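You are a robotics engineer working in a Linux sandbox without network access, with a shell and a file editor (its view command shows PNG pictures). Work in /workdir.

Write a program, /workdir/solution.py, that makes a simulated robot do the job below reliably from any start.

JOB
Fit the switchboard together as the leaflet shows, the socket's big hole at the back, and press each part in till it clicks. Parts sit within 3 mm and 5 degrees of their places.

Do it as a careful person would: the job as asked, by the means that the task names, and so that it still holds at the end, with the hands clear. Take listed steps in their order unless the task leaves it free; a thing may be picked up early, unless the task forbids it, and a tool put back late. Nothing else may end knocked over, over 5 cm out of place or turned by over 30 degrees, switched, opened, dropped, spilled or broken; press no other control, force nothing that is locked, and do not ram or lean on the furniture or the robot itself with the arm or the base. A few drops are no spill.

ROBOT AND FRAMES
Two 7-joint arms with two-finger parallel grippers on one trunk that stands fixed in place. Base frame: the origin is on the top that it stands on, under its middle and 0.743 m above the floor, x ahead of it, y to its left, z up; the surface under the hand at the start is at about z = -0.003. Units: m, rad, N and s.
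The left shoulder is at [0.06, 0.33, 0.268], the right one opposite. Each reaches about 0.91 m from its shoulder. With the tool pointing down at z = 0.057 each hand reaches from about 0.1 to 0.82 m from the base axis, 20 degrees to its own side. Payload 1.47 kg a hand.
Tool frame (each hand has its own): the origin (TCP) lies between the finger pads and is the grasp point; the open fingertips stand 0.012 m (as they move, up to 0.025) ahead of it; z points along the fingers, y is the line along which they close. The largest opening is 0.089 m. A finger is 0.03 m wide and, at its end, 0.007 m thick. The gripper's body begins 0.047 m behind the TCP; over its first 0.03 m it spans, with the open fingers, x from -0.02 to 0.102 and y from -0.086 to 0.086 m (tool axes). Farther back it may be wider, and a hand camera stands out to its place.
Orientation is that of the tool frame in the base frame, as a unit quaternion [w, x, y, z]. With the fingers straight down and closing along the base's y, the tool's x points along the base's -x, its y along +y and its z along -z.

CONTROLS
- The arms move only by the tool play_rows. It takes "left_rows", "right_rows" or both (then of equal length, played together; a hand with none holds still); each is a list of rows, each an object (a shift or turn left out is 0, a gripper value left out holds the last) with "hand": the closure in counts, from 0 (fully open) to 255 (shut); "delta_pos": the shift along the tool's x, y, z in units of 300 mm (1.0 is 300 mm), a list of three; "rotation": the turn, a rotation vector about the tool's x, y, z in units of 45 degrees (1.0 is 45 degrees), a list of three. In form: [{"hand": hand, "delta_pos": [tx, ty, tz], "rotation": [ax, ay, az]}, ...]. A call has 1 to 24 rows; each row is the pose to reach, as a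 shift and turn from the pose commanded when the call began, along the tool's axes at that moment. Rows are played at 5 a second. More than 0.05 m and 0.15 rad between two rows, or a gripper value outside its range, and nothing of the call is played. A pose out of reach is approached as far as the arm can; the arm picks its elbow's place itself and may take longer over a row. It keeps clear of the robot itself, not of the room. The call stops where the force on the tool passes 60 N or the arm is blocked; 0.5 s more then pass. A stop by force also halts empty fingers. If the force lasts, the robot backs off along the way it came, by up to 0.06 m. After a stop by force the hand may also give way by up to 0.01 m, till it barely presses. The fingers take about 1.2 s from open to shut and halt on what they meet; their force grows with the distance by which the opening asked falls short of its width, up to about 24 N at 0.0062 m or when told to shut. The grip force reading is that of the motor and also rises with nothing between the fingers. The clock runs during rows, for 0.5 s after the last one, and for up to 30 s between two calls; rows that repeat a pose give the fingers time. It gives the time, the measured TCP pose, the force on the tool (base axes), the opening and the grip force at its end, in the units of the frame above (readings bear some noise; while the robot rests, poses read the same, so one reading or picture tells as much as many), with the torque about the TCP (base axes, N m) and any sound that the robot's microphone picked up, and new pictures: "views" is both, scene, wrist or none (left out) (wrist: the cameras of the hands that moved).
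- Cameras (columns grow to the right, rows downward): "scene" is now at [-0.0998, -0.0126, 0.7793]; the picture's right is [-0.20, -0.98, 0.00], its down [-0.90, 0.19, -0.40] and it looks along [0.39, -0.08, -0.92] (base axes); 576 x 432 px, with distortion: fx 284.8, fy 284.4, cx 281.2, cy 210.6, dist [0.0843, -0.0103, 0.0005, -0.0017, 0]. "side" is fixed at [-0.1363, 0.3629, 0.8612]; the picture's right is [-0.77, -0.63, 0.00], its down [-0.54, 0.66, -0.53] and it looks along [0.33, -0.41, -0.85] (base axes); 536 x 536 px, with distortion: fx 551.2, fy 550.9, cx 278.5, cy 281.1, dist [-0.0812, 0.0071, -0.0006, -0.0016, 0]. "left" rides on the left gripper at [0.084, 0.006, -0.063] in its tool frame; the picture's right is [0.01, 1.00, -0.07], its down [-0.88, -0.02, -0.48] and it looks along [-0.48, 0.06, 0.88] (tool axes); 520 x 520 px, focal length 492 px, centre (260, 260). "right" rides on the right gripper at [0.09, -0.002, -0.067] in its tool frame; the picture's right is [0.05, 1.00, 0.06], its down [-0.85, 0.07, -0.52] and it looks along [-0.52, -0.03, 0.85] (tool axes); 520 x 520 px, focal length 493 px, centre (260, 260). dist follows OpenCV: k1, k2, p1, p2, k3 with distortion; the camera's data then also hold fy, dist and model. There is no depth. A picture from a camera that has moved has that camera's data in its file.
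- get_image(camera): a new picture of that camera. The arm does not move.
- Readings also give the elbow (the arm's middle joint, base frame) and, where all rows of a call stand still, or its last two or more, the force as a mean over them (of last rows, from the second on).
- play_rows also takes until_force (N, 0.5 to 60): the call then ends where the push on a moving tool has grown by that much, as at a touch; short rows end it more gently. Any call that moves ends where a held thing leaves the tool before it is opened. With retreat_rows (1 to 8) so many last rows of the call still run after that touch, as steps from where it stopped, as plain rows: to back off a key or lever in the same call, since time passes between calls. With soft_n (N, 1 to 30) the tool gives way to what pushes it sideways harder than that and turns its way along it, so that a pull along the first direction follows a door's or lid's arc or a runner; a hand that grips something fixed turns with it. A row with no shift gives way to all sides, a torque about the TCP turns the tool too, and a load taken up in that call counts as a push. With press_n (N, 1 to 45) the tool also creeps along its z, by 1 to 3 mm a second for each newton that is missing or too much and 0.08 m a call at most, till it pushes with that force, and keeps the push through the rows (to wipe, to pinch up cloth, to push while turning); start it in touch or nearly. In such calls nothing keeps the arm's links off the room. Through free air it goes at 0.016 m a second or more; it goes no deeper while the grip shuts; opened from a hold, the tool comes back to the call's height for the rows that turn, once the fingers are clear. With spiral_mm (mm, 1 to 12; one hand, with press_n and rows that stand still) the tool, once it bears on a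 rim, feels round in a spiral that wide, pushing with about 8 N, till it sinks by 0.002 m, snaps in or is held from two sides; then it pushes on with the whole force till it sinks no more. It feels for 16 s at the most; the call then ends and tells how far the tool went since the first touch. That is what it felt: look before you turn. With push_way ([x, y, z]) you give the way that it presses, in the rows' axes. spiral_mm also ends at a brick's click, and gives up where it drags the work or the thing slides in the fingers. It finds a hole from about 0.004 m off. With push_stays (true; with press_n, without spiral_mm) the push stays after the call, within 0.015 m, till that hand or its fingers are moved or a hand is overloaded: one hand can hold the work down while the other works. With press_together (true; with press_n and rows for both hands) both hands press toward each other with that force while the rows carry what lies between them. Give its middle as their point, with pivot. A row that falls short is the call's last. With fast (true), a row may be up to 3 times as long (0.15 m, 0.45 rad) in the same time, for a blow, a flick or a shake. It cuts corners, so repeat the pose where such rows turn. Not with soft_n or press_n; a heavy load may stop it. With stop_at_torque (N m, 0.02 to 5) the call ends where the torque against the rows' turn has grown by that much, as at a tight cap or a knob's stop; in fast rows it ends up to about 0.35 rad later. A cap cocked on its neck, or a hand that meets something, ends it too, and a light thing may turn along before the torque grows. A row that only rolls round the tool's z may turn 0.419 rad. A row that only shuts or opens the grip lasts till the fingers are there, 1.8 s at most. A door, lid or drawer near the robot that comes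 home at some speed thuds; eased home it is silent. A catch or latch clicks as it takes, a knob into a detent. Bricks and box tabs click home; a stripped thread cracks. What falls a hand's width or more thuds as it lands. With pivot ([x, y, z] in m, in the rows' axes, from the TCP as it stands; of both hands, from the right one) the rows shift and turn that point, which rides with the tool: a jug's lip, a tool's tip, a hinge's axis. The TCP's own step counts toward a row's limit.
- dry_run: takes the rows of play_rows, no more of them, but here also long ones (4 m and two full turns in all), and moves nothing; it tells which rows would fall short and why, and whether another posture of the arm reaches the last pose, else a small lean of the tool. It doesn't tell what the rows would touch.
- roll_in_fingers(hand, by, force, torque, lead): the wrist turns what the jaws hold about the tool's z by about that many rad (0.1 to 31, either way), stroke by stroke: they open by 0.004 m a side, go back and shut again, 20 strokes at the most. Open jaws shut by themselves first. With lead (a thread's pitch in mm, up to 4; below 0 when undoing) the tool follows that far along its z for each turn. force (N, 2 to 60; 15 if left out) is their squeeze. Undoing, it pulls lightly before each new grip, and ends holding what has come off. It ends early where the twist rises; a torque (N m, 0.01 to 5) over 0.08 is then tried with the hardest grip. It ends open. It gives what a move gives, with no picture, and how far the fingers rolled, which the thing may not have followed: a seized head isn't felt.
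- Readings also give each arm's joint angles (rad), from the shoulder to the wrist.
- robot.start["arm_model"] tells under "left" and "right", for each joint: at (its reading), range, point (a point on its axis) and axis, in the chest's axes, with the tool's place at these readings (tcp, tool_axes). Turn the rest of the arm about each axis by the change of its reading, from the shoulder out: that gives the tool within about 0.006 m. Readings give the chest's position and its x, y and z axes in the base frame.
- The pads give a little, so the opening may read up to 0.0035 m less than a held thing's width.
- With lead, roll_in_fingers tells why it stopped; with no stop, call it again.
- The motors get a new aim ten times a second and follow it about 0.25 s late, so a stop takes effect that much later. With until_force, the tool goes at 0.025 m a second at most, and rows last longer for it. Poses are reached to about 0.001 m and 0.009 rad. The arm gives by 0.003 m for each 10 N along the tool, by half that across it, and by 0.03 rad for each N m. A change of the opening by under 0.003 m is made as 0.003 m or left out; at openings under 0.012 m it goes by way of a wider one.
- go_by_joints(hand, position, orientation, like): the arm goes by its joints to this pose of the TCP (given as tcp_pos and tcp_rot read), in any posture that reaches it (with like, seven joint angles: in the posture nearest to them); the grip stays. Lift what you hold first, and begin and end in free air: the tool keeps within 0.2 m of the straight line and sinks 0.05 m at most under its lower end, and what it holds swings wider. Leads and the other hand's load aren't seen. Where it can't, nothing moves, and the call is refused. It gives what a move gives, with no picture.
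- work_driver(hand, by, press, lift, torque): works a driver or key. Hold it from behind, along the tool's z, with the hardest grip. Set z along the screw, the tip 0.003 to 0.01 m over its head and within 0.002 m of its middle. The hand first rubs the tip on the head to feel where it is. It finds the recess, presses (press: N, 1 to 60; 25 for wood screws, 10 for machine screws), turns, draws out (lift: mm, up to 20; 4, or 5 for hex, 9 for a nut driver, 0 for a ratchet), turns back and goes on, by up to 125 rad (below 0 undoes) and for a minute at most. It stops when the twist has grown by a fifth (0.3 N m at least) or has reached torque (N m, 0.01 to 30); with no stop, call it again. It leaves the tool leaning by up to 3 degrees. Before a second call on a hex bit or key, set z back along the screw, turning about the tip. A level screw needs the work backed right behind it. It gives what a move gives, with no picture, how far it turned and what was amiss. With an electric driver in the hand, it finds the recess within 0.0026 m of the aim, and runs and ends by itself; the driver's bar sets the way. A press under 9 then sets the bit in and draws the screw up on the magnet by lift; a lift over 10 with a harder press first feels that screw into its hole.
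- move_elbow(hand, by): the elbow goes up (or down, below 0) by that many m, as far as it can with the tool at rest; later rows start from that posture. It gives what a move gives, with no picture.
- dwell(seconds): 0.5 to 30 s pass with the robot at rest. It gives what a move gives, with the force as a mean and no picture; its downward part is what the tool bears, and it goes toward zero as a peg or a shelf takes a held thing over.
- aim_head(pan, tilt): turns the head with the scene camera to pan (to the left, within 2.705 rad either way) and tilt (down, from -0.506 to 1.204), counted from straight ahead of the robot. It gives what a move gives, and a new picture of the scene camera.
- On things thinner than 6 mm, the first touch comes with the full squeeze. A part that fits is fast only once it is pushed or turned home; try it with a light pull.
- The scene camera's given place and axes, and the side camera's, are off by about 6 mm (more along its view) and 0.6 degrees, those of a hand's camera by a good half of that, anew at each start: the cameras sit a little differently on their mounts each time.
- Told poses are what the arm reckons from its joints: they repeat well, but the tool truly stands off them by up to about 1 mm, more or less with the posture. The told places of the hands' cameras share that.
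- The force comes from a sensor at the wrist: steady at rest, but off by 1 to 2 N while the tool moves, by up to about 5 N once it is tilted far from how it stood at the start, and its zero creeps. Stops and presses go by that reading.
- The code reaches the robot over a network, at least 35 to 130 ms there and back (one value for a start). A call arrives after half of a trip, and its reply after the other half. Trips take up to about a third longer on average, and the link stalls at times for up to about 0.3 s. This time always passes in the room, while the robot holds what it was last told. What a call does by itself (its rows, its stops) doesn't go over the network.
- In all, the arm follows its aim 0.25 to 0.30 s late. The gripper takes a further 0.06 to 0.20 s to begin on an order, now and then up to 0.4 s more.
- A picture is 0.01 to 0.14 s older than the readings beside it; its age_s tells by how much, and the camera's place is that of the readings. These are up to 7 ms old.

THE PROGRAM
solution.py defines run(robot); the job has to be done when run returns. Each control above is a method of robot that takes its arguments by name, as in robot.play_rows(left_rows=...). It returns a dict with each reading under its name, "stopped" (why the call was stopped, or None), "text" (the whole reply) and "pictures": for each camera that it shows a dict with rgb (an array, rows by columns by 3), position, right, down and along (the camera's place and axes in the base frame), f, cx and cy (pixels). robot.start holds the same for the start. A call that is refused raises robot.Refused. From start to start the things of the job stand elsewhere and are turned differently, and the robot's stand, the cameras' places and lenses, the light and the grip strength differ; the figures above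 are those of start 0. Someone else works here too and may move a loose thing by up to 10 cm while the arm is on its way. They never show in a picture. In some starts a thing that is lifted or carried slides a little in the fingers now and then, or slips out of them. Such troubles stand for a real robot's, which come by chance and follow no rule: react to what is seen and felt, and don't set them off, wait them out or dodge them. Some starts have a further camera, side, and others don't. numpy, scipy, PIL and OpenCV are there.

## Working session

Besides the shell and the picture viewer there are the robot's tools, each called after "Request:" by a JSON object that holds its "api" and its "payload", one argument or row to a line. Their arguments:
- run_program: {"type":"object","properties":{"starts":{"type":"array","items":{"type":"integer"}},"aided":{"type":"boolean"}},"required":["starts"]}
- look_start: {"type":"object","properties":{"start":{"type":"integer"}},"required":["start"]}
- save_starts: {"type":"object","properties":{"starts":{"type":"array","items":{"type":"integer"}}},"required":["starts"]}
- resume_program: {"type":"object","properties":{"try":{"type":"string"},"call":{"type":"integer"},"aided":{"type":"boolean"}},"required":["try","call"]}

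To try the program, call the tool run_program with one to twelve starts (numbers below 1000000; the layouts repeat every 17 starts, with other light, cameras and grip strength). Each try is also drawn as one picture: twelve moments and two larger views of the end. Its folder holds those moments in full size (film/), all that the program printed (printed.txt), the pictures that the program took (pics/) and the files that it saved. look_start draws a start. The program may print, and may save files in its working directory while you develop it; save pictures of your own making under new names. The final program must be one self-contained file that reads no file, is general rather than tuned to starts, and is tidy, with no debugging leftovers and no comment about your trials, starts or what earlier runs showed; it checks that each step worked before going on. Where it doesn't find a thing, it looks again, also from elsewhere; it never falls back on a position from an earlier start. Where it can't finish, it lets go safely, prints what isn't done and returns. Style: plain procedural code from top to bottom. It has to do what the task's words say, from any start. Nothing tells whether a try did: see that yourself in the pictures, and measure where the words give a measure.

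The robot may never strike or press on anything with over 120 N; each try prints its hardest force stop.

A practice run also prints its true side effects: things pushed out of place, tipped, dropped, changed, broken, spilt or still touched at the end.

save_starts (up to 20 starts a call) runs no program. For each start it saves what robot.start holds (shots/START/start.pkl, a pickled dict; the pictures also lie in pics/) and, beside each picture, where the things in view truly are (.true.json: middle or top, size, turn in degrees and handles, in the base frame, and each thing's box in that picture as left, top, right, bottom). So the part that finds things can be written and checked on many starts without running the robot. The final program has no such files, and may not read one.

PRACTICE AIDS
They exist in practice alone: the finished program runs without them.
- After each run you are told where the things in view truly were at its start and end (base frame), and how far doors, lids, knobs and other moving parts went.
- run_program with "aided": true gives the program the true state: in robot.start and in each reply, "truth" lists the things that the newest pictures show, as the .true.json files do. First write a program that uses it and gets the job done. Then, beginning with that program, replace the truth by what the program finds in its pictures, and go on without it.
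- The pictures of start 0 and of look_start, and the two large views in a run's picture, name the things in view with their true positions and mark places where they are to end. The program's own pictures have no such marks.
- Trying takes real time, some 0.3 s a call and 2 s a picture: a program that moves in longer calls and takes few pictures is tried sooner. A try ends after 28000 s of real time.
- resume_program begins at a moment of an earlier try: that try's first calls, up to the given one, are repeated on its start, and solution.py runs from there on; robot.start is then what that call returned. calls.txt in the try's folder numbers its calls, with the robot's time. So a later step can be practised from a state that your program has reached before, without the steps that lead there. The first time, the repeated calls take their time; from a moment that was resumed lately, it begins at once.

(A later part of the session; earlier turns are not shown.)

```bash
cd /workdir && ls && wc -l src/*.py && cat build.sh && cat dbg.py && cat ed.py && cat lg.sh
```

```text
__pycache__
build.sh
carve.pkl
dbg.py
det0.pkl
det1.pkl
dev.py
ed.py
exp1.py
exp2.py
exp3.py
exp4.py
exp_common.py
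exp_truth.py
he0.pkl
lg.sh
o0.txt
o1.txt
pics
runs
sheet.py
shots
show.py
solution.py
src
start0
t1.py
t10.py
t11.py
t12.py
t13.py
t14.py
t2.py
t3.py
t4.py
t5.py
t6.py
t7.py
t8.py
t9.py
truth.py
v
   72 src/a_head.py
   61 src/b_kin.py
  107 src/c_shapes.py
  170 src/d_body.py
  202 src/e_motion.py
  105 src/f_views.py
  165 src/g_fit.py
  156 src/h_find.py
   76 src/i_room.py
  183 src/j_survey.py
  116 src/k_plan.py
  201 src/l_work.py
 1614 total
#!/bin/bash
# build.sh [extra files]: joins the sections into solution.py
cd /workdir; cat src/*.py "$@" > solution.py


# ======== debugging wrappers (development only)
import pickle, time, traceback, os
np.set_printoptions(precision=4, suppress=True, linewidth=200)
DBG = dict(n=0, depth=0, pics=0, log=[], f=None, calls=0)
def L(*a):
    if DBG['f'] is None: DBG['f'] = open('log.txt', 'w')
    print('[%d %.0f]' % (DBG['calls'], world['now'].get('time', 0)) + '  ' * DBG['depth'], *a, file=DBG['f'], flush=True)
def _short(x):
    if isinstance(x, dict):
        if 'kind' in x: return x['kind']
        if 'grip' in x and 'moves' in x:
            ln = lambda T: round(np.degrees(np.arctan2((T @ x['grip']['tool'])[2, 0], -(T @ x['grip']['tool'])[2, 2])))
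            return 'move(%s n%d w%.0f lean %d/%d to %s)' % (x['grip']['hand'], x['moves'], x['grip']['width'] * 1000, ln(x['from']), ln(x['to']), x['to'][:2, 3].round(3))
        if 'camera' in x: return 'view%d' % x.get('n', -1)
        return '{}'
    if isinstance(x, np.ndarray): return str(x[:3, 3].round(4)) if x.shape == (4, 4) else str(x.round(3)) if x.size < 8 else 'arr'
    if isinstance(x, (list, tuple)): return '[%d]' % len(x)
    if isinstance(x, float): return '%.4f' % x
    return str(x)
def _wrap(name, enter=True, only_false=False):
    f = globals().get(name)
    if f is None: return
    def g(*a, **k):
        text = name + '(' + ', '.join(map(_short, a)) + ')'
        if enter: L(text); DBG['depth'] += 1
        try: r = f(*a, **k)
        finally: DBG['depth'] -= enter
        if not only_false or r is None or (not isinstance(r, np.ndarray) and not r): L((name if enter else text), '->', _short(r))
        return r
    globals()[name] = g
_call = call
def call(control, **a):
    DBG['calls'] += 1
    try: r = _call(control, **a)
    except world['robot'].Refused as e:
        L('REFUSED', control, str(e)[:200]); raise
    h = a.get('hand') or ('left' if 'left_rows' in a else 'right')
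    if r.get('stopped') or r.get('heard') or 'press_n' in a:
        L('!', control, {k: v for k, v in a.items() if k in ('press_n', 'until_force', 'spiral_mm')}, (r.get('stopped') or '')[:150 if 'spiral_mm' in a else 50], r.get('heard', ''), r[h + '_tcp_pos'], r[h + '_ft_force'], r[h + '_finger_gap'], (r['stopped'] or '')[50:130] if a.get('until_force', 0) > 20 else '')
    if r.get('truth'): DBG['truth'] = r['truth']
    return r
_view_of = view_of
def view_of(c, p):
    v = _view_of(c, p); v['n'] = len(DBG['log'])
    q = dict(p, rgb=cv2.imencode('.png', p['rgb'])[1])
    DBG['log'].append((c, q, {k: x for k, x in world['now'].items() if k not in ('pictures', 'text')},
                       pickle.dumps({k: world.get(k) for k in ('table', 'scale', 'parts', 'board', 'fix', 'held', 'walls', 'leaflet', 'mount', 'size doubt')})))
    return v
_fit = fit
def fit(*a, **k):
    DBG['fit'] = r = _fit(*a, **k); return r
_track = track
def track(view, parts, doubt, *a, **k):
    before = parts[0]['pose'].copy()
    r = _track(view, parts, doubt, *a, **k); seen, m = DBG['fit']
    axes = a[0] if a else np.eye(3)
    L('track v%d' % view['n'], parts[0]['kind'], len(parts), 'm%.2f' % m, 'mm', ((seen[0]['pose'][:3, 3] - before[:3, 3]) @ axes * 1000).round(1), 'deg', np.degrees(turn_of(seen[0]['pose'] @ inverse(before)) @ axes).round(1), '' if r else 'FAIL')
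    DBG.setdefault('tracks', []).append((view['n'], [dict(kind=p['kind'], pose=p['pose']) for p in seen], m))
    return r
_calibrate = calibrate
def calibrate(views):
    _calibrate(views); L('calibrate', len(views), 'table %.4f scale %.4f' % (world['table'], world['scale']), *[(world['fix'][h][:3, 3] * 1000).round(1) for h in HANDS])
_adopt = adopt
def adopt(w, s):
    _adopt(w, s); L('adopt', *['%s:%s' % (p['kind'][:3], None if p['pose'] is None else '%s/%.2f/%d' % (foot_of(p)[:2].round(3), max(m for m, q in s if q['pose'] is p['pose']), np.degrees(np.arccos(p['pose'][2, 2].clip(-1, 1))))) for p in w])
_survey = survey
def survey():
    r = _survey()
    if r: call('aim_head', pan=float(heading(foot_of(world['board']) + 0.1 * X)), tilt=1.1)
    return r
for _n in ('survey', 'search', 'true_up', 'fit_part', 'pick_up', 'set_down', 'insert', 'press_home', 'drag', 'find_board'): _wrap(_n)
for _n in ('look', 'next_move', 'lower', 'height_in_seat', 'push_in'): _wrap(_n, False)
for _n in ('travel', 'withdraw', 'carry_over', 'is_right_way_round'): _wrap(_n, False, True)
_run = run
def run(robot):
    t = time.time()
    try: _run(robot)
    except Exception: L(traceback.format_exc()); print("CRASH", traceback.format_exc()[-100:])
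    L('real %.0f cpu %.0f' % (time.time() - t, time.process_time()))
    pickle.dump(dict(log=DBG['log'], tracks=DBG.get('tracks'), heights=world['heights']), open('log.pkl', 'wb'))
import re,glob
def _file(key):
    F=[f for f in sorted(glob.glob('/workdir/src/*.py')) if key in open(f).read()]; assert len(F)==1,(key,F); return F[0]
def sub(a,b):
    f=_file(a); s=open(f).read(); assert s.count(a)==1,(a,s.count(a)); open(f,'w').write(s.replace(a,b))
def put(name,text):
    "replace the top-level function"
    f=_file('\ndef '+name+'('); s=open(f).read(); a=s.index('\ndef '+name+'(')+1; b=s.index('\n\n\n',a)+3
    open(f,'w').write(s[:a]+(text.strip('\n')+'\n\n\n' if text.strip() else '')+s[b:])
#!/bin/bash
# lg.sh run first_call last_call
awk -v a=$2 -v b=$3 '{n=substr($1,2)+0} n>=a && n<=b' runs/$1/log.txt | grep -v "search\|fit_part ->\|look(.*view\|pick_up(\|-> True" | sed 's/stopped in row \([0-9]*\) ([a-z]* hand):/r\1/; s/play_rows //; s/the force on the to*/F/; s/  */ /g; s/until_force/uf/' | cut -c1-${4:-150}
```

```bash
cd /workdir && cat src/a_head.py src/b_kin.py src/c_shapes.py
```

```text
"""Fit the switchboard together: socket, two switches, pilot light, dimmer, cover plate, knob."""
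import functools
import itertools

import cv2
import numpy as np
from scipy import ndimage
from scipy.sparse import csr_matrix
from scipy.sparse.csgraph import dijkstra
from scipy.spatial.distance import cdist
from scipy.spatial.transform import Rotation

HANDS = ("left", "right")
OTHER = {"left": "right", "right": "left"}
X, Y, Z = np.eye(3)
MM = 0.001


# ---------------------------------------------------------------- frames

def unit(v):
    return v / np.maximum(np.linalg.norm(v, axis=-1, keepdims=True), 1e-12)


def frame(position=(0, 0, 0), turn=(0, 0, 0)):
    """The 4 x 4 pose with this position and rotation vector."""
    pose = np.eye(4)
    pose[:3, :3] = cv2.Rodrigues(np.array(turn, float))[0]
    pose[:3, 3] = position
    return pose


def inverse(pose):
    out = np.eye(4)
    out[:3, :3] = pose[:3, :3].T
    out[:3, 3] = -pose[:3, :3].T @ pose[:3, 3]
    return out


def carry(pose, points):
    """Points given in a pose's own frame, in the frame that the pose is given in."""
    return np.asarray(points) @ pose[:3, :3].T + pose[:3, 3]


def shifted(pose, shift):
    return frame(shift) @ pose


def turn_of(pose):
    return Rotation.from_matrix(pose[:3, :3]).as_rotvec()


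def heading(v):
    return np.arctan2(v[1], v[0])


def apart(a, b):
    """The distance and the angle between two poses."""
    step = inverse(a) @ b
    return np.linalg.norm(step[:3, 3]), np.linalg.norm(turn_of(step))


def between(a, b, share):
    step = inverse(a) @ b
    return a @ frame(share * step[:3, 3], share * turn_of(step))


def tool_down(position, yaw, lean=0.0):
    """Fingers down, the camera's side toward yaw; a positive lean raises the camera's side."""
    return frame(position, yaw * Z) @ frame(turn=np.pi * X) @ frame(turn=lean * Y)


# ---------------------------------------------------------------- the arms' kinematics
# All is reckoned for the right arm; the left one is its mirror image at the same joint readings.

SHOULDER = np.array([0.06, -0.33, 0.2678])
JOINT_LOW = np.array([-3.054, -2.024, -3.054, -0.052, -3.054, -1.658, -3.054])
JOINT_HIGH = np.array([3.054, 2.059, 3.054, 3.159, 3.054, 3.106, 3.054])
LINKS = np.array([SHOULDER, [0, 0, 0], [0, 0, 0.293], [0.0525, 0, 0],
                  [-0.0775, 0, 0.3425], [0, 0, 0], [-0.076, 0, 0.097]])
TOOL = frame(0.1498 * Z, np.pi * Z)
MIRROR = {"right": np.eye(4), "left": np.diag([1.0, -1, 1, 1])}


def joint_turns(joint, angles):
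    """Joints 0, 2, 4 and 6 turn about z, the others about y."""
    a, b = (2, 0) if joint % 2 else (0, 1)
    out = np.tile(np.eye(4), (len(angles), 1, 1))
    out[:, a, a] = out[:, b, b] = np.cos(angles)
    out[:, b, a] = np.sin(angles)
    out[:, a, b] = -out[:, b, a]
    return out


def link_frames(postures):
    """The frames of the right arm's seven links; the last one is the tool frame."""
    frames, pose = [], np.eye(4)
    for joint, angles in enumerate(np.atleast_2d(postures).T):
        pose = pose @ frame(LINKS[joint]) @ joint_turns(joint, angles)
        frames.append(pose)
    frames[-1] = pose @ TOOL
    return frames


def tool_poses(hand, postures):
    return MIRROR[hand] @ link_frames(postures)[-1] @ MIRROR[hand]


def postures_for(hand, pose, spare=0.08):
    """The postures that reach a tool pose, sampled along the last joint."""
    q7 = np.tile(np.arange(-3.0, 3.01, 0.03), 2)
    flipped = np.arange(len(q7)) >= len(q7) // 2
    link = MIRROR[hand] @ pose @ MIRROR[hand] @ inverse(TOOL) @ joint_turns(6, -q7) @ frame(-LINKS[6])
    home = np.einsum("nji,nj->ni", link[:, :3, :3], SHOULDER - link[:, :3, 3])
    upper, fore = LINKS[2] + LINKS[3], LINKS[4]
    with np.errstate(invalid="ignore", divide="ignore"):
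        bend = ((home ** 2).sum(1) - upper @ upper - fore @ fore) / (2 * np.sqrt(upper @ upper * (fore @ fore)))
        q4 = np.arccos(bend) + np.arctan2(upper[0], upper[2]) - np.arctan2(fore[0], fore[2])
        across, _, along = (-upper @ joint_turns(3, q4)[:, :3, :3] - fore).T
        q5 = np.arcsin(-home[:, 1] / across)
    q5 = np.where(flipped, np.pi - q5, q5)
    q6 = np.arctan2(across * np.cos(q5), along) - np.arctan2(home[:, 0], home[:, 2])
    link, q4, q5, q6, q7 = (a[np.isfinite(q6)] for a in (link, q4, q5, q6, q7))
    for joint, angles in ((5, q6), (4, q5), (3, q4)):
        link = link @ joint_turns(joint, -angles) @ frame(-LINKS[joint])
    q1 = np.arctan2(link[:, 1, 2], link[:, 0, 2])
    q2 = np.arccos(np.clip(link[:, 2, 2], -1, 1))
    q3 = np.arctan2(link[:, 2, 1], -link[:, 2, 0])
    found = np.vstack([np.c_[q1, q2, q3, q4, q5, q6, q7], np.c_[q1 + np.pi, -q2, q3 + np.pi, q4, q5, q6, q7]])
    found = (found + np.pi) % (2 * np.pi) - np.pi
    return found[((found > JOINT_LOW + spare) & (found < JOINT_HIGH - spare)).all(1)]


# ---------------------------------------------------------------- shapes
# A shape is made of convex solids; a solid of the stuff "hole" is cut out of the others.

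def loft(rings, stuff, smooth=False):
    """A convex solid through rings of corners that are stacked along z."""
    rings = np.array(rings, float) * MM
    levels, count = rings.shape[:2]
    faces = [np.array([rings[i, k], rings[i, (k + 1) % count], rings[i + 1, (k + 1) % count], rings[i + 1, k]])
             for i in range(levels - 1) for k in range(count)] + [rings[0, ::-1], rings[-1]]
    normals = unit(np.array([np.cross(f[1] - f[0], f[2] - f[1]) for f in faces]))
    edges = []
    for i, k in itertools.product(range(levels), range(count)):
        below = (i - 1) * count + k if i else -2
        above = i * count + k if i < levels - 1 else -1
        edges.append((rings[i, k], rings[i, (k + 1) % count], normals[below], normals[above], 0 < i < levels - 1))
        if i < levels - 1:
            edges.append((rings[i, k], rings[i + 1, k], normals[above], normals[i * count + (k - 1) % count], smooth))
    return {"stuff": stuff, "corners": rings.reshape(-1, 3), "faces": faces, "edges": edges, "normals": normals,
            "offsets": np.array([n @ f[0] for n, f in zip(normals, faces)])}


def oblong(length, width, z, x=0.0, y=0.0):
    return [[x + i * length / 2, y + j * width / 2, z] for i, j in ((-1, -1), (1, -1), (1, 1), (-1, 1))]


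def block(length, width, low, high, stuff, x=0.0, y=0.0):
    return loft([oblong(length, width, z, x, y) for z in (low, high)], stuff)


def drum(levels, stuff, x=0.0, y=0.0):
    angles = np.linspace(0, 2 * np.pi, 24, endpoint=False)
    return loft([[[x + r * np.cos(a), y + r * np.sin(a), z] for a in angles] for r, z in levels], stuff, True)


def shape_of(solids, step=1.5 * MM):
    """Solids with points along their edges."""
    rows = []
    for solid in solids:
        for a, b, first, second, faint in solid["edges"]:
            count = max(1, round(np.linalg.norm(b - a) / step))
            rows += [(a + (b - a) * (k + 0.5) / count, unit(b - a), first, second, faint) for k in range(count)]
    shape = dict(zip(("points", "tangents", "first", "second", "faint"), map(np.array, zip(*rows))))
    shape["solids"] = solids
    shape["corners"] = np.vstack([s["corners"] for s in solids if s["stuff"] != "hole"])
    return shape


def passage(solid, starts, ends):
    """Where each line enters and leaves a solid, as shares of the way from its start to its end."""
    room = solid["offsets"] - starts @ solid["normals"].T
    rate = (ends - starts) @ solid["normals"].T
    rate = np.where(np.abs(rate) < 1e-12, 1e-12, rate)
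    share = room / rate
    return np.where(rate < 0, share, 0).max(1).clip(0, None), np.where(rate > 0, share, 1).min(1).clip(None, 1)


def hidden(solids, points, eye):
    """Which points the solids hide from the eye."""
    share = np.zeros(len(points))
    for solid in solids:
        enter, leave = passage(solid, points, eye)
        share += (leave - enter).clip(0, None) * (-1 if solid["stuff"] == "hole" else 1)
    return share * np.linalg.norm(eye - points, axis=1) > 0.2 * MM


# The parts in mm at their nominal size, each standing on its origin. The board's x runs from the
# wide bay to the dimmer's, so its y points away from the label FRONT, to where the big hole belongs.

PITCH, BOARD_TOP, BAY_FLOOR, CAP_FOOT, CAP_TOP = 23.5, 32.0, 9.7, 20.0, 30.0
BAYS = PITCH * np.array([-2, -0.5, 0.5, 1.5, 2.5])
SOCKET_HOLES = [(3.6, 0.0, 11.0), (2.6, -9.5, -8.0), (2.6, 9.5, -8.0)]


def module(width, stuff, fittings):
    body = width - 4.3
    rings = [oblong(body - 3, 31.1, 0), oblong(body, 34.1, 3.1), oblong(body, 34.1, CAP_FOOT)]
    return shape_of([block(width, 40, CAP_FOOT, CAP_TOP, stuff), loft(rings, "dark")] + fittings)


SHAPES = {
    "board": shape_of([block(190, 56, 0, BOARD_TOP, "grey")]
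                      + [block(width, 35.1, BAY_FLOOR, BOARD_TOP, "hole", x)
                         for x, width in zip(BAYS, [43.2] + [19.7] * 4)]
                      + [block(140, 4.2, BAY_FLOOR - 1, BAY_FLOOR + 0.05, "copper", y=y) for y in (-9, 9)], 3 * MM),
    "socket": module(46.4, "white", [drum([(r, CAP_TOP - 1), (r, CAP_TOP + 0.05)], "dark", x, y)
                                     for r, x, y in SOCKET_HOLES]),
    "switch": module(22.7, "white", [block(17.1, 33.4, CAP_TOP, 32, "white")]),
    "pilot light": module(22.7, "red", [block(13.9, 24.3, CAP_TOP, 31.5, "red")]),
    "dimmer": module(22.7, "blue", [drum([(3, CAP_TOP), (3, 37.3), (2, 38.5)], "steel")]),
    "cover": shape_of([block(190, 56, 0, 9, "brown"), block(142.6, 41.9, 0, 9, "hole")], 3 * MM),
    "knob": shape_of([drum([(9, 0), (9, 15)], "dark")]),
    "leaflet": shape_of([loft([oblong(420, 192.6, 0), oblong(420, 1, 265.4, y=45)], "paper")], 8 * MM),
}

CAPS = {"socket": "white", "switch": "white", "pilot light": "red", "dimmer": "blue"}

# The tilts at which each part can rest on the table: upright, on its side, on its end, upside down.
MODULE_RESTS = [0 * Z, -1.444 * Y, 1.398 * X, np.pi * X]
RESTS = {"board": [0 * Z], "cover": [0 * Z], "knob": [0 * Z, -np.pi / 2 * Y],
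         "socket": MODULE_RESTS, "switch": MODULE_RESTS, "pilot light": MODULE_RESTS, "dimmer": MODULE_RESTS[:3]}

# The leaflet's steps: each part with its seat in the board's frame.
STEPS = [(kind, np.array([x, 0, BOARD_TOP - CAP_FOOT]))
         for kind, x in zip(("socket", "switch", "switch", "pilot light", "dimmer"), BAYS)]
STEPS += [("cover", BOARD_TOP * Z), ("knob", np.array([BAYS[-1], 0, BOARD_TOP + CAP_TOP - CAP_FOOT]))]
```

```bash
cd /workdir && cat src/d_body.py src/e_motion.py
```

```text
# ---------------------------------------------------------------- what is known of the world

world = {}


def begin(robot):
    start = robot.start
    world.clear()
    world.update(robot=robot, now=dict(start), table=-0.004, scale=1.0, parts=[], walls=[], leaflet=None,
                 room=None, heights=np.full(ROOM_CELLS[:2], TALLEST), views=[], clicks=0,
                 random=np.random.default_rng(0), aim={}, mount={}, held=dict.fromkeys(HANDS),
                 fix={camera: np.eye(4) for camera in HANDS + ("scene",)})
    world["size doubt"] = 0.05
    for hand in HANDS:
        world["aim"][hand] = tool_pose(hand)
        world["mount"][hand] = inverse(tool_pose(hand)) @ told_pose(start["pictures"][hand])


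def tool_pose(hand):
    now = world["now"]
    return frame(now[hand + "_tcp_pos"], Rotation.from_quat(np.roll(now[hand + "_tcp_rot"], -1)).as_rotvec())


def told_pose(picture):
    axes = np.c_[picture["right"], picture["down"], picture["along"]]
    return frame(picture["position"], Rotation.from_matrix(axes).as_rotvec())


def posture_now(hand):
    return np.array(world["now"][hand + "_joint angles"])


def gap_now(hand):
    return world["now"][hand + "_finger_gap"]


# ---------------------------------------------------------------- the robot's bulk
# Balls (x, y, z, radius), written in mm in the links' frames.

def beads(*stops, step=40.0):
    """Balls strung along a path."""
    stops = np.array(stops, float)
    runs = [np.linspace(a, b, int(np.linalg.norm(b[:3] - a[:3]) / step) + 1, endpoint=False)
            for a, b in zip(stops, stops[1:])]
    return np.vstack(runs + [stops[-1:]]) * MM


FULL_GAP = 0.0888
FINGER_HALF_WIDTH = 0.015
LINK_BALLS = [
    beads((0, 0, -230, 50), (0, 0, -10, 52), (0, 30, 0, 52)),
    beads((0, 74, -10, 52), (0, 74, 120, 52), (0, 0, 110, 50), (0, 0, 190, 46)),
    beads((0, 0, -70, 45), (52, 18, 0, 50)),
    beads((0, -50, 0, 48), (-77, -48, 40, 48), (-77, -40, 90, 46), (-77, 0, 75, 48), (-77, 0, 170, 46)),
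    beads((0, 0, -150, 44), (0, -48, -95, 40), (0, -48, -5, 42)),
    beads((0, 14, 0, 46), (-76, 8, 0, 48), (-76, 0, 40, 42), (-76, 0, 78, 42)),
]
GRIPPER_BALLS = np.vstack([beads((0, side * 16, -130, 36), (0, side * 24, -70, 30), step=25) for side in (-1, 1)]
                          + [beads((-37, 0, -100, 27)), beads((45, 0, -115, 12), (70, 0, -97, 12), step=20)])
MAST_BALLS = np.vstack([beads((0, 0, 15, 54), (0, 0, 60, 40)), beads((-7, 0, 115, 21), (-165, 0, 720, 21), step=25),
                        beads((-150, 0, 800, 100))])
STAND_BOXES = [(frame([-0.018, 0, 0.1]), np.array([0.094, 0.028, 0.012]))] + [
    (frame([0.05, side * 0.33, 0]), np.array([0.085, 0.07, 0.008])) for side in (-1, 1)]
PARKED = np.array([1.8, -0.3, 0.0, 0.9, 0.0, -0.6, 0.0])
ROOM_CORNER, ROOM_CELL, ROOM_CELLS = np.array([-0.5, -1.15, 0.0]), 0.01, (145, 230, 45)
TALLEST = 0.29


def tip_reach(gap):
    """How far the fingertips stand ahead of the TCP."""
    return np.interp(gap, [0, 0.02, 0.04, 0.06, 0.075, FULL_GAP], [0.0243, 0.0252, 0.024, 0.021, 0.0172, 0.012])


def hand_balls(hand, gap):
    """The gripper with its camera and knuckles, and apart from them its fingers."""
    half, tip = gap / 2 / MM, tip_reach(gap) / MM
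    knuckle = (np.interp(half, [0, 20, 44], [41, 61, 78]), np.interp(half, [0, 20, 44], [-38, -47, -66]))
    bulk = [GRIPPER_BALLS, np.r_[carry(world["mount"][hand], -0.013 * Z), 0.02]]
    fingers = []
    for side in (-1, 1):
        bulk.append(beads((0, side * 45, -80, 10), (0, side * knuckle[0], knuckle[1], 11),
                          (0, side * (half + 11), tip - 46, 13), step=14))
        for x in (-1, 0, 1):
            fingers += [beads((11.5 * x, side * (half + 3.5), tip - 3.5, 4), (9 * x, side * (half + 7), tip - 14, 7),
                              (9 * x, side * (half + 8), tip - 40, 8), step=12)]
    return np.vstack(bulk), np.vstack(fingers)


def placed(poses, balls):
    """Balls carried along by each of the poses."""
    centres = balls[:, :3] @ poses[:, :3, :3].transpose(0, 2, 1) + poses[:, None, :3, 3]
    return np.concatenate([centres, np.broadcast_to(balls[:, 3:], centres.shape[:2] + (1,))], 2)


def arm_balls(hand, postures):
    return [placed(MIRROR[hand] @ poses, balls) for poses, balls in zip(link_frames(postures), LINK_BALLS)]


def ball_gaps(balls, others):
    a, b = balls[..., :3], others[..., :3]
    squares = (a ** 2).sum(-1)[..., None] + (b ** 2).sum(-1)[..., None, :] - 2 * a @ np.swapaxes(b, -1, -2)
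    return (np.sqrt(np.abs(squares)) - balls[..., 3:] - others[..., None, :, 3]).min((1, 2))


def box_gaps(balls, boxes):
    gaps = np.ones(len(balls))
    for pose, half in boxes:
        outside = np.abs((balls[..., :3] - pose[:3, 3]) @ pose[:3, :3]) - half
        gaps = np.minimum(gaps, (np.linalg.norm(outside.clip(0, None), axis=2) - balls[..., 3]).min(1))
    return gaps


def room_gaps(balls):
    """The distance to the walls, the leaflet and whatever else stands about."""
    centres, leaflet = balls[..., :3], world["leaflet"]
    gaps = centres[..., 2] - TALLEST
    if world["room"] is not None:
        cells = np.moveaxis((centres - ROOM_CORNER) / ROOM_CELL, -1, 0)
        gaps = np.maximum(gaps, ndimage.map_coordinates(world["room"], cells, order=1, mode="nearest"))
    for normal, offset in world["walls"]:
        gaps = np.minimum(gaps, offset - centres[..., :2] @ normal)
    if leaflet:
        tent = SHAPES["leaflet"]["solids"][0]
        beyond = carry(inverse(leaflet["pose"]), centres) @ tent["normals"].T - tent["offsets"] * leaflet["scale"]
        gaps = np.minimum(gaps, beyond.max(2) - 0.003)
    return (gaps - balls[..., 3]).min(1)


def size_of(part):
    return part.get("scale", world["scale"])


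def part_box(part):
    corners = SHAPES[part["kind"]]["corners"] * size_of(part)
    return part["pose"] @ frame((corners.min(0) + corners.max(0)) / 2), np.ptp(corners, axis=0) / 2


def others_than(parts):
    """The other parts whose places are known and that no hand holds."""
    skipped = [id(part) for part in parts] + [id(held["part"]) for held in world["held"].values() if held]
    return [part for part in world["parts"] if part["pose"] is not None and id(part) not in skipped]


def part_boxes(apart_from=()):
    return [part_box(part) for part in others_than(apart_from)]


def hand_clearance(hand, poses, gap, touching=()):
    """The room to spare round the hand at these tool poses; the fingers may touch the parts named."""
    bulk, fingers = (placed(poses, balls) for balls in hand_balls(hand, gap))
    from_bulk, from_fingers = (np.min([box_gaps(balls, part_boxes(touching) + STAND_BOXES), room_gaps(balls),
                                       ball_gaps(balls, MAST_BALLS)], axis=0) for balls in (bulk, fingers))
    over_table = (bulk[..., 2] - bulk[..., 3]).min(1) - world["table"]
    return np.min([over_table - 0.006, from_bulk - 0.004, 3 * from_fingers], axis=0)


def arm_clearance(hand, postures, gap, other_posture):
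    """The room to spare round the arm in these postures, and between the hand and the arms."""
    links = arm_balls(hand, postures)
    bulk = placed(tool_poses(hand, postures), hand_balls(hand, gap)[0])
    moving, outer = np.concatenate(links[1:], 1), np.concatenate(links[4:] + [bulk], 1)
    other = np.concatenate(arm_balls(OTHER[hand], other_posture), 1)[0]
    return np.min([(moving[..., 2] - moving[..., 3]).min(1) - world["table"] - 0.05,
                   room_gaps(np.concatenate(links[2:], 1)) - 0.015, box_gaps(moving, STAND_BOXES[:1]) - 0.01,
                   ball_gaps(moving, MAST_BALLS) - 0.01,
                   ball_gaps(np.concatenate([moving, bulk], 1), other) - 0.015,
                   ball_gaps(outer, np.concatenate(links[:2], 1)) - 0.015,
                   ball_gaps(bulk, np.concatenate(links[2:5], 1)) - 0.01], axis=0)


# ---------------------------------------------------------------- moving

def holds(hand):
    held = world["held"][hand]
    return bool(held) and abs(gap_now(hand) - held["grip"]["width"]) < 0.006


def call(control, **arguments):
    """Use one of the robot's controls, and keep up with its readings, the clicks and what the hands carry."""
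    reply = getattr(world["robot"], control)(**arguments)
    carrying = [hand for hand in HANDS if holds(hand)]
    world["now"].update(reply)
    world["clicks"] += any(sound in str(reply.get("heard")) for sound in ("snap", "click"))
    for hand in carrying:
        world["held"][hand]["part"]["pose"] = tool_pose(hand) @ world["held"][hand]["in_hand"]
    return reply


def tightness(clearance):
    return np.where(clearance < 0, np.inf, (1 - clearance / 0.025).clip(0, None) ** 2)


def strain(postures):
    """Least for an elbow that stands high, with all joints well inside their ranges."""
    spare = np.minimum(postures - JOINT_LOW, JOINT_HIGH - postures)
    upper = link_frames(postures)[2]
    return (3 * upper[:, 2, 1] ** 2 + (postures ** 2) @ [0.02, 0.15, 0.15, 0, 0.12, 0, 0.01]
            + ((1 - spare / 0.3).clip(0, None) ** 2).sum(1))


def reach(hand, poses, gap, touching=()):
    """The cost of passing through these nearby poses, and the best posture for the first; inf if there is none."""
    cost = tightness(hand_clearance(hand, np.array(poses), gap, touching).min())
    if cost == np.inf:
        return np.inf, None
    first = postures_for(hand, poses[0])
    first = first[np.argsort(strain(first))[:30:2]]
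    costs, postures = np.full(len(first), cost), first
    for pose in poses:
        options = postures_for(hand, pose)
        if not len(options):
            return np.inf, None
        steps = np.abs(postures[:, None] - options).max(2)
        postures = options[steps.argmin(1)]
        costs += np.where(steps.min(1) < 0.6, 0, np.inf)
        costs += (strain(postures) + tightness(arm_clearance(hand, postures, gap, PARKED))) / len(poses)
    return costs.min(), first[costs.argmin()]


def travel_clearance(hand, postures):
    poses, gap, held = tool_poses(hand, postures), gap_now(hand), world["held"][hand]
    lowest = hand_balls(hand, gap)[1]
    if held:
        points = carry(held["in_hand"], SHAPES[held["part"]["kind"]]["points"][::8] * world["scale"])
        lowest = np.vstack([lowest, np.c_[points, np.full(len(points), 2 * MM)]])
    lowest = placed(poses, lowest)
    return np.min([hand_clearance(hand, poses, gap), arm_clearance(hand, postures, gap, posture_now(OTHER[hand])),
                   lowest[..., 2].min(1) - world["table"] - 0.035, room_gaps(lowest), ball_gaps(lowest, MAST_BALLS),
                   box_gaps(lowest, part_boxes() + STAND_BOXES)], axis=0)


def leg_is_clear(hand, start, end):
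    """Whether the straight way in joint space is free; near its ends it may be as tight as they are."""
    length = np.abs(end - start).max()
    along = np.linspace(0, 1, int(length / 0.04) + 2)
    clearance = travel_clearance(hand, start + along[:, None] * (end - start))
    needed = np.minimum(clearance[0] + 0.02 * length * along, clearance[-1] + 0.02 * length * (1 - along))
    return (clearance >= np.minimum(needed - 0.003, 0.012)).all()


def waypoints(hand, ends, scatter):
    """Free postures that a way between two postures might pass through."""
    stops = []
    for end in ends:
        for rise in (0.06, 0.13, 0.2, 0.3):
            options = postures_for(hand, shifted(tool_poses(hand, end)[0], rise * Z))
            stops += sorted(options, key=lambda option: np.abs(option - end).sum())[:1]
    for share in (0, 0.5, 1):
        middle = ends[0] + share * (ends[1] - ends[0])
        bearing = heading(link_frames(middle)[4][0, :3, 3] - SHOULDER)
        for lean, bend in ((-0.2, 2.55), (-0.35, 2.45), (-0.45, 2.1), (-0.4, 1.7)):
            stops.append([bearing, lean, 0, bend, 0, np.pi - lean - bend, middle[6]])
    stops = np.array(stops)
    extra = stops[world["random"].integers(len(stops), size=scatter)] + world["random"].normal(0, 0.3, (scatter, 7))
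    stops = np.vstack([stops, extra]).clip(JOINT_LOW + 0.1, JOINT_HIGH - 0.1)
    return stops[travel_clearance(hand, stops) > 0.008]


def find_way(hand, goal, scatter):
    """The shortest chain of free legs from the present posture to the goal, or None."""
    ends = np.array([posture_now(hand), goal])
    nodes = np.vstack([ends, waypoints(hand, ends, scatter)])
    places = tool_poses(hand, nodes)[:, :3, 3]
    lengths = (0.2 + np.abs(nodes[:, None] - nodes).max(2) + 4 * np.linalg.norm(places[:, None] - places, axis=2))
    checked = set()
    for _ in range(150):
        before = dijkstra(lengths, indices=1, return_predecessors=True)[1]
        if before[0] < 0:
            return None
        chain = [0]
        while chain[-1] != 1:
            chain.append(before[chain[-1]])
        for a, b in zip(chain, chain[1:]):
            if (a, b) not in checked and not leg_is_clear(hand, nodes[a], nodes[b]):
                lengths[a, b] = lengths[b, a] = 0
                break
            checked.add((a, b))
        else:
            return nodes[chain]
    return None


def go_leg(hand, start, end):
    """Go straight in joint space, in halves where the tool would swing wide or the move is refused."""
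    poses = tool_poses(hand, np.linspace(start, end, 15))
    path, middle = poses[:, :3, 3], (start + end) / 2
    strays = np.linalg.norm(path - np.linspace(path[0], path[-1], 15), axis=1).max() > 0.15
    if not strays and path[:, 2].min() > path[[0, -1], 2].min() - 0.03:
        try:
            reply = call("go_by_joints", hand=hand, position=path[-1].tolist(), like=end.tolist(),
                         orientation=np.roll(Rotation.from_matrix(poses[-1, :3, :3]).as_quat(), 1).tolist())
            world["aim"][hand] = poses[-1]
            return not reply["stopped"] and np.abs(posture_now(hand) - end).max() < 0.35
        except world["robot"].Refused:
            if np.abs(end - start).max() < 0.4:
                return False
    return go_leg(hand, start, middle) and go_leg(hand, middle, end)


def travel(hand, goal):
    """Bring the arm into a posture by a free way; tells whether the tool got there."""
    for scatter in (0, 25, 60):
        way = find_way(hand, goal, scatter)
        if way is not None:
            all(go_leg(hand, a, b) for a, b in zip(way, way[1:]))
            distance, angle = apart(tool_pose(hand), tool_poses(hand, goal)[0])
            if distance < 0.005 and angle < 0.03:
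                return True
    return False


def park(hand):
    """Stand the arm upright over its foot, out of the other one's way."""
    return np.abs(posture_now(hand) - PARKED).max() < 0.5 or travel(hand, PARKED)


def slide(hand, pose, step=0.02, still=0, **options):
    """Move the tool along a straight line."""
    distance, angle = apart(world["aim"][hand], tool_pose(hand))
    start = world["aim"][hand] if distance < 0.002 and angle < 0.02 else tool_pose(hand)
    distance, angle = apart(start, pose)
    count = min(int(max(distance / step, angle / 0.1)) + 1, 24 - still)
    change = inverse(start) @ pose
    rows = [{"delta_pos": (share * change[:3, 3] / 0.3).tolist(),
             "rotation": (share * turn_of(change) / (np.pi / 4)).tolist()}
            for share in np.minimum(np.arange(1, count + still + 1) / count, 1)]
    reply = call("play_rows", **{hand + "_rows": rows}, **options)
    world["aim"][hand] = tool_pose(hand) if reply["stopped"] else pose
    return reply


def set_gap(hand, gap):
    closure = int(np.clip(round(255 * (1 - gap / FULL_GAP)), 0, 255))
    return call("play_rows", **{hand + "_rows": [{"hand": closure}] * 2})


def work_at(hand, posture, gap):
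    """Bring the arm into a posture with the other one out of its way, and an empty hand to this opening."""
    change = 0 if world["held"][hand] else gap - gap_now(hand)
    if change < -0.002:
        set_gap(hand, gap)
    arrived = park(OTHER[hand]) and travel(hand, posture)
    if arrived and change > 0.002:
        set_gap(hand, gap)
    return arrived


def approach(options, gap, touching=()):
    """Go to the first pose of the easiest option (hand, poses) and tell which that is; None if none can be reached."""
    rated = []
    for hand, poses in options:
        cost, posture = reach(hand, poses, gap, touching)
        if cost < np.inf:
            swing = np.abs(posture - posture_now(hand)).max() + np.abs(PARKED - posture_now(OTHER[hand])).max()
            rated.append((cost + 0.2 * swing, posture, (hand, poses)))
    for _, posture, option in sorted(rated, key=lambda one: one[0])[:3]:
        if work_at(option[0], posture, gap):
            return option
    return None


def withdraw(hand, pose):
    """Move the tool away from the work, going on after a stop."""
    return any(not slide(hand, pose, 0.012)["stopped"] for _ in range(3))


def lower(hand, pose, force=5, step=0.003):
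    """Go slowly to a pose, or till that force is met; tells how far above the pose the tool ends."""
    slide(hand, pose, step, until_force=force)
    return tool_pose(hand)[2, 3] - pose[2, 3]
```

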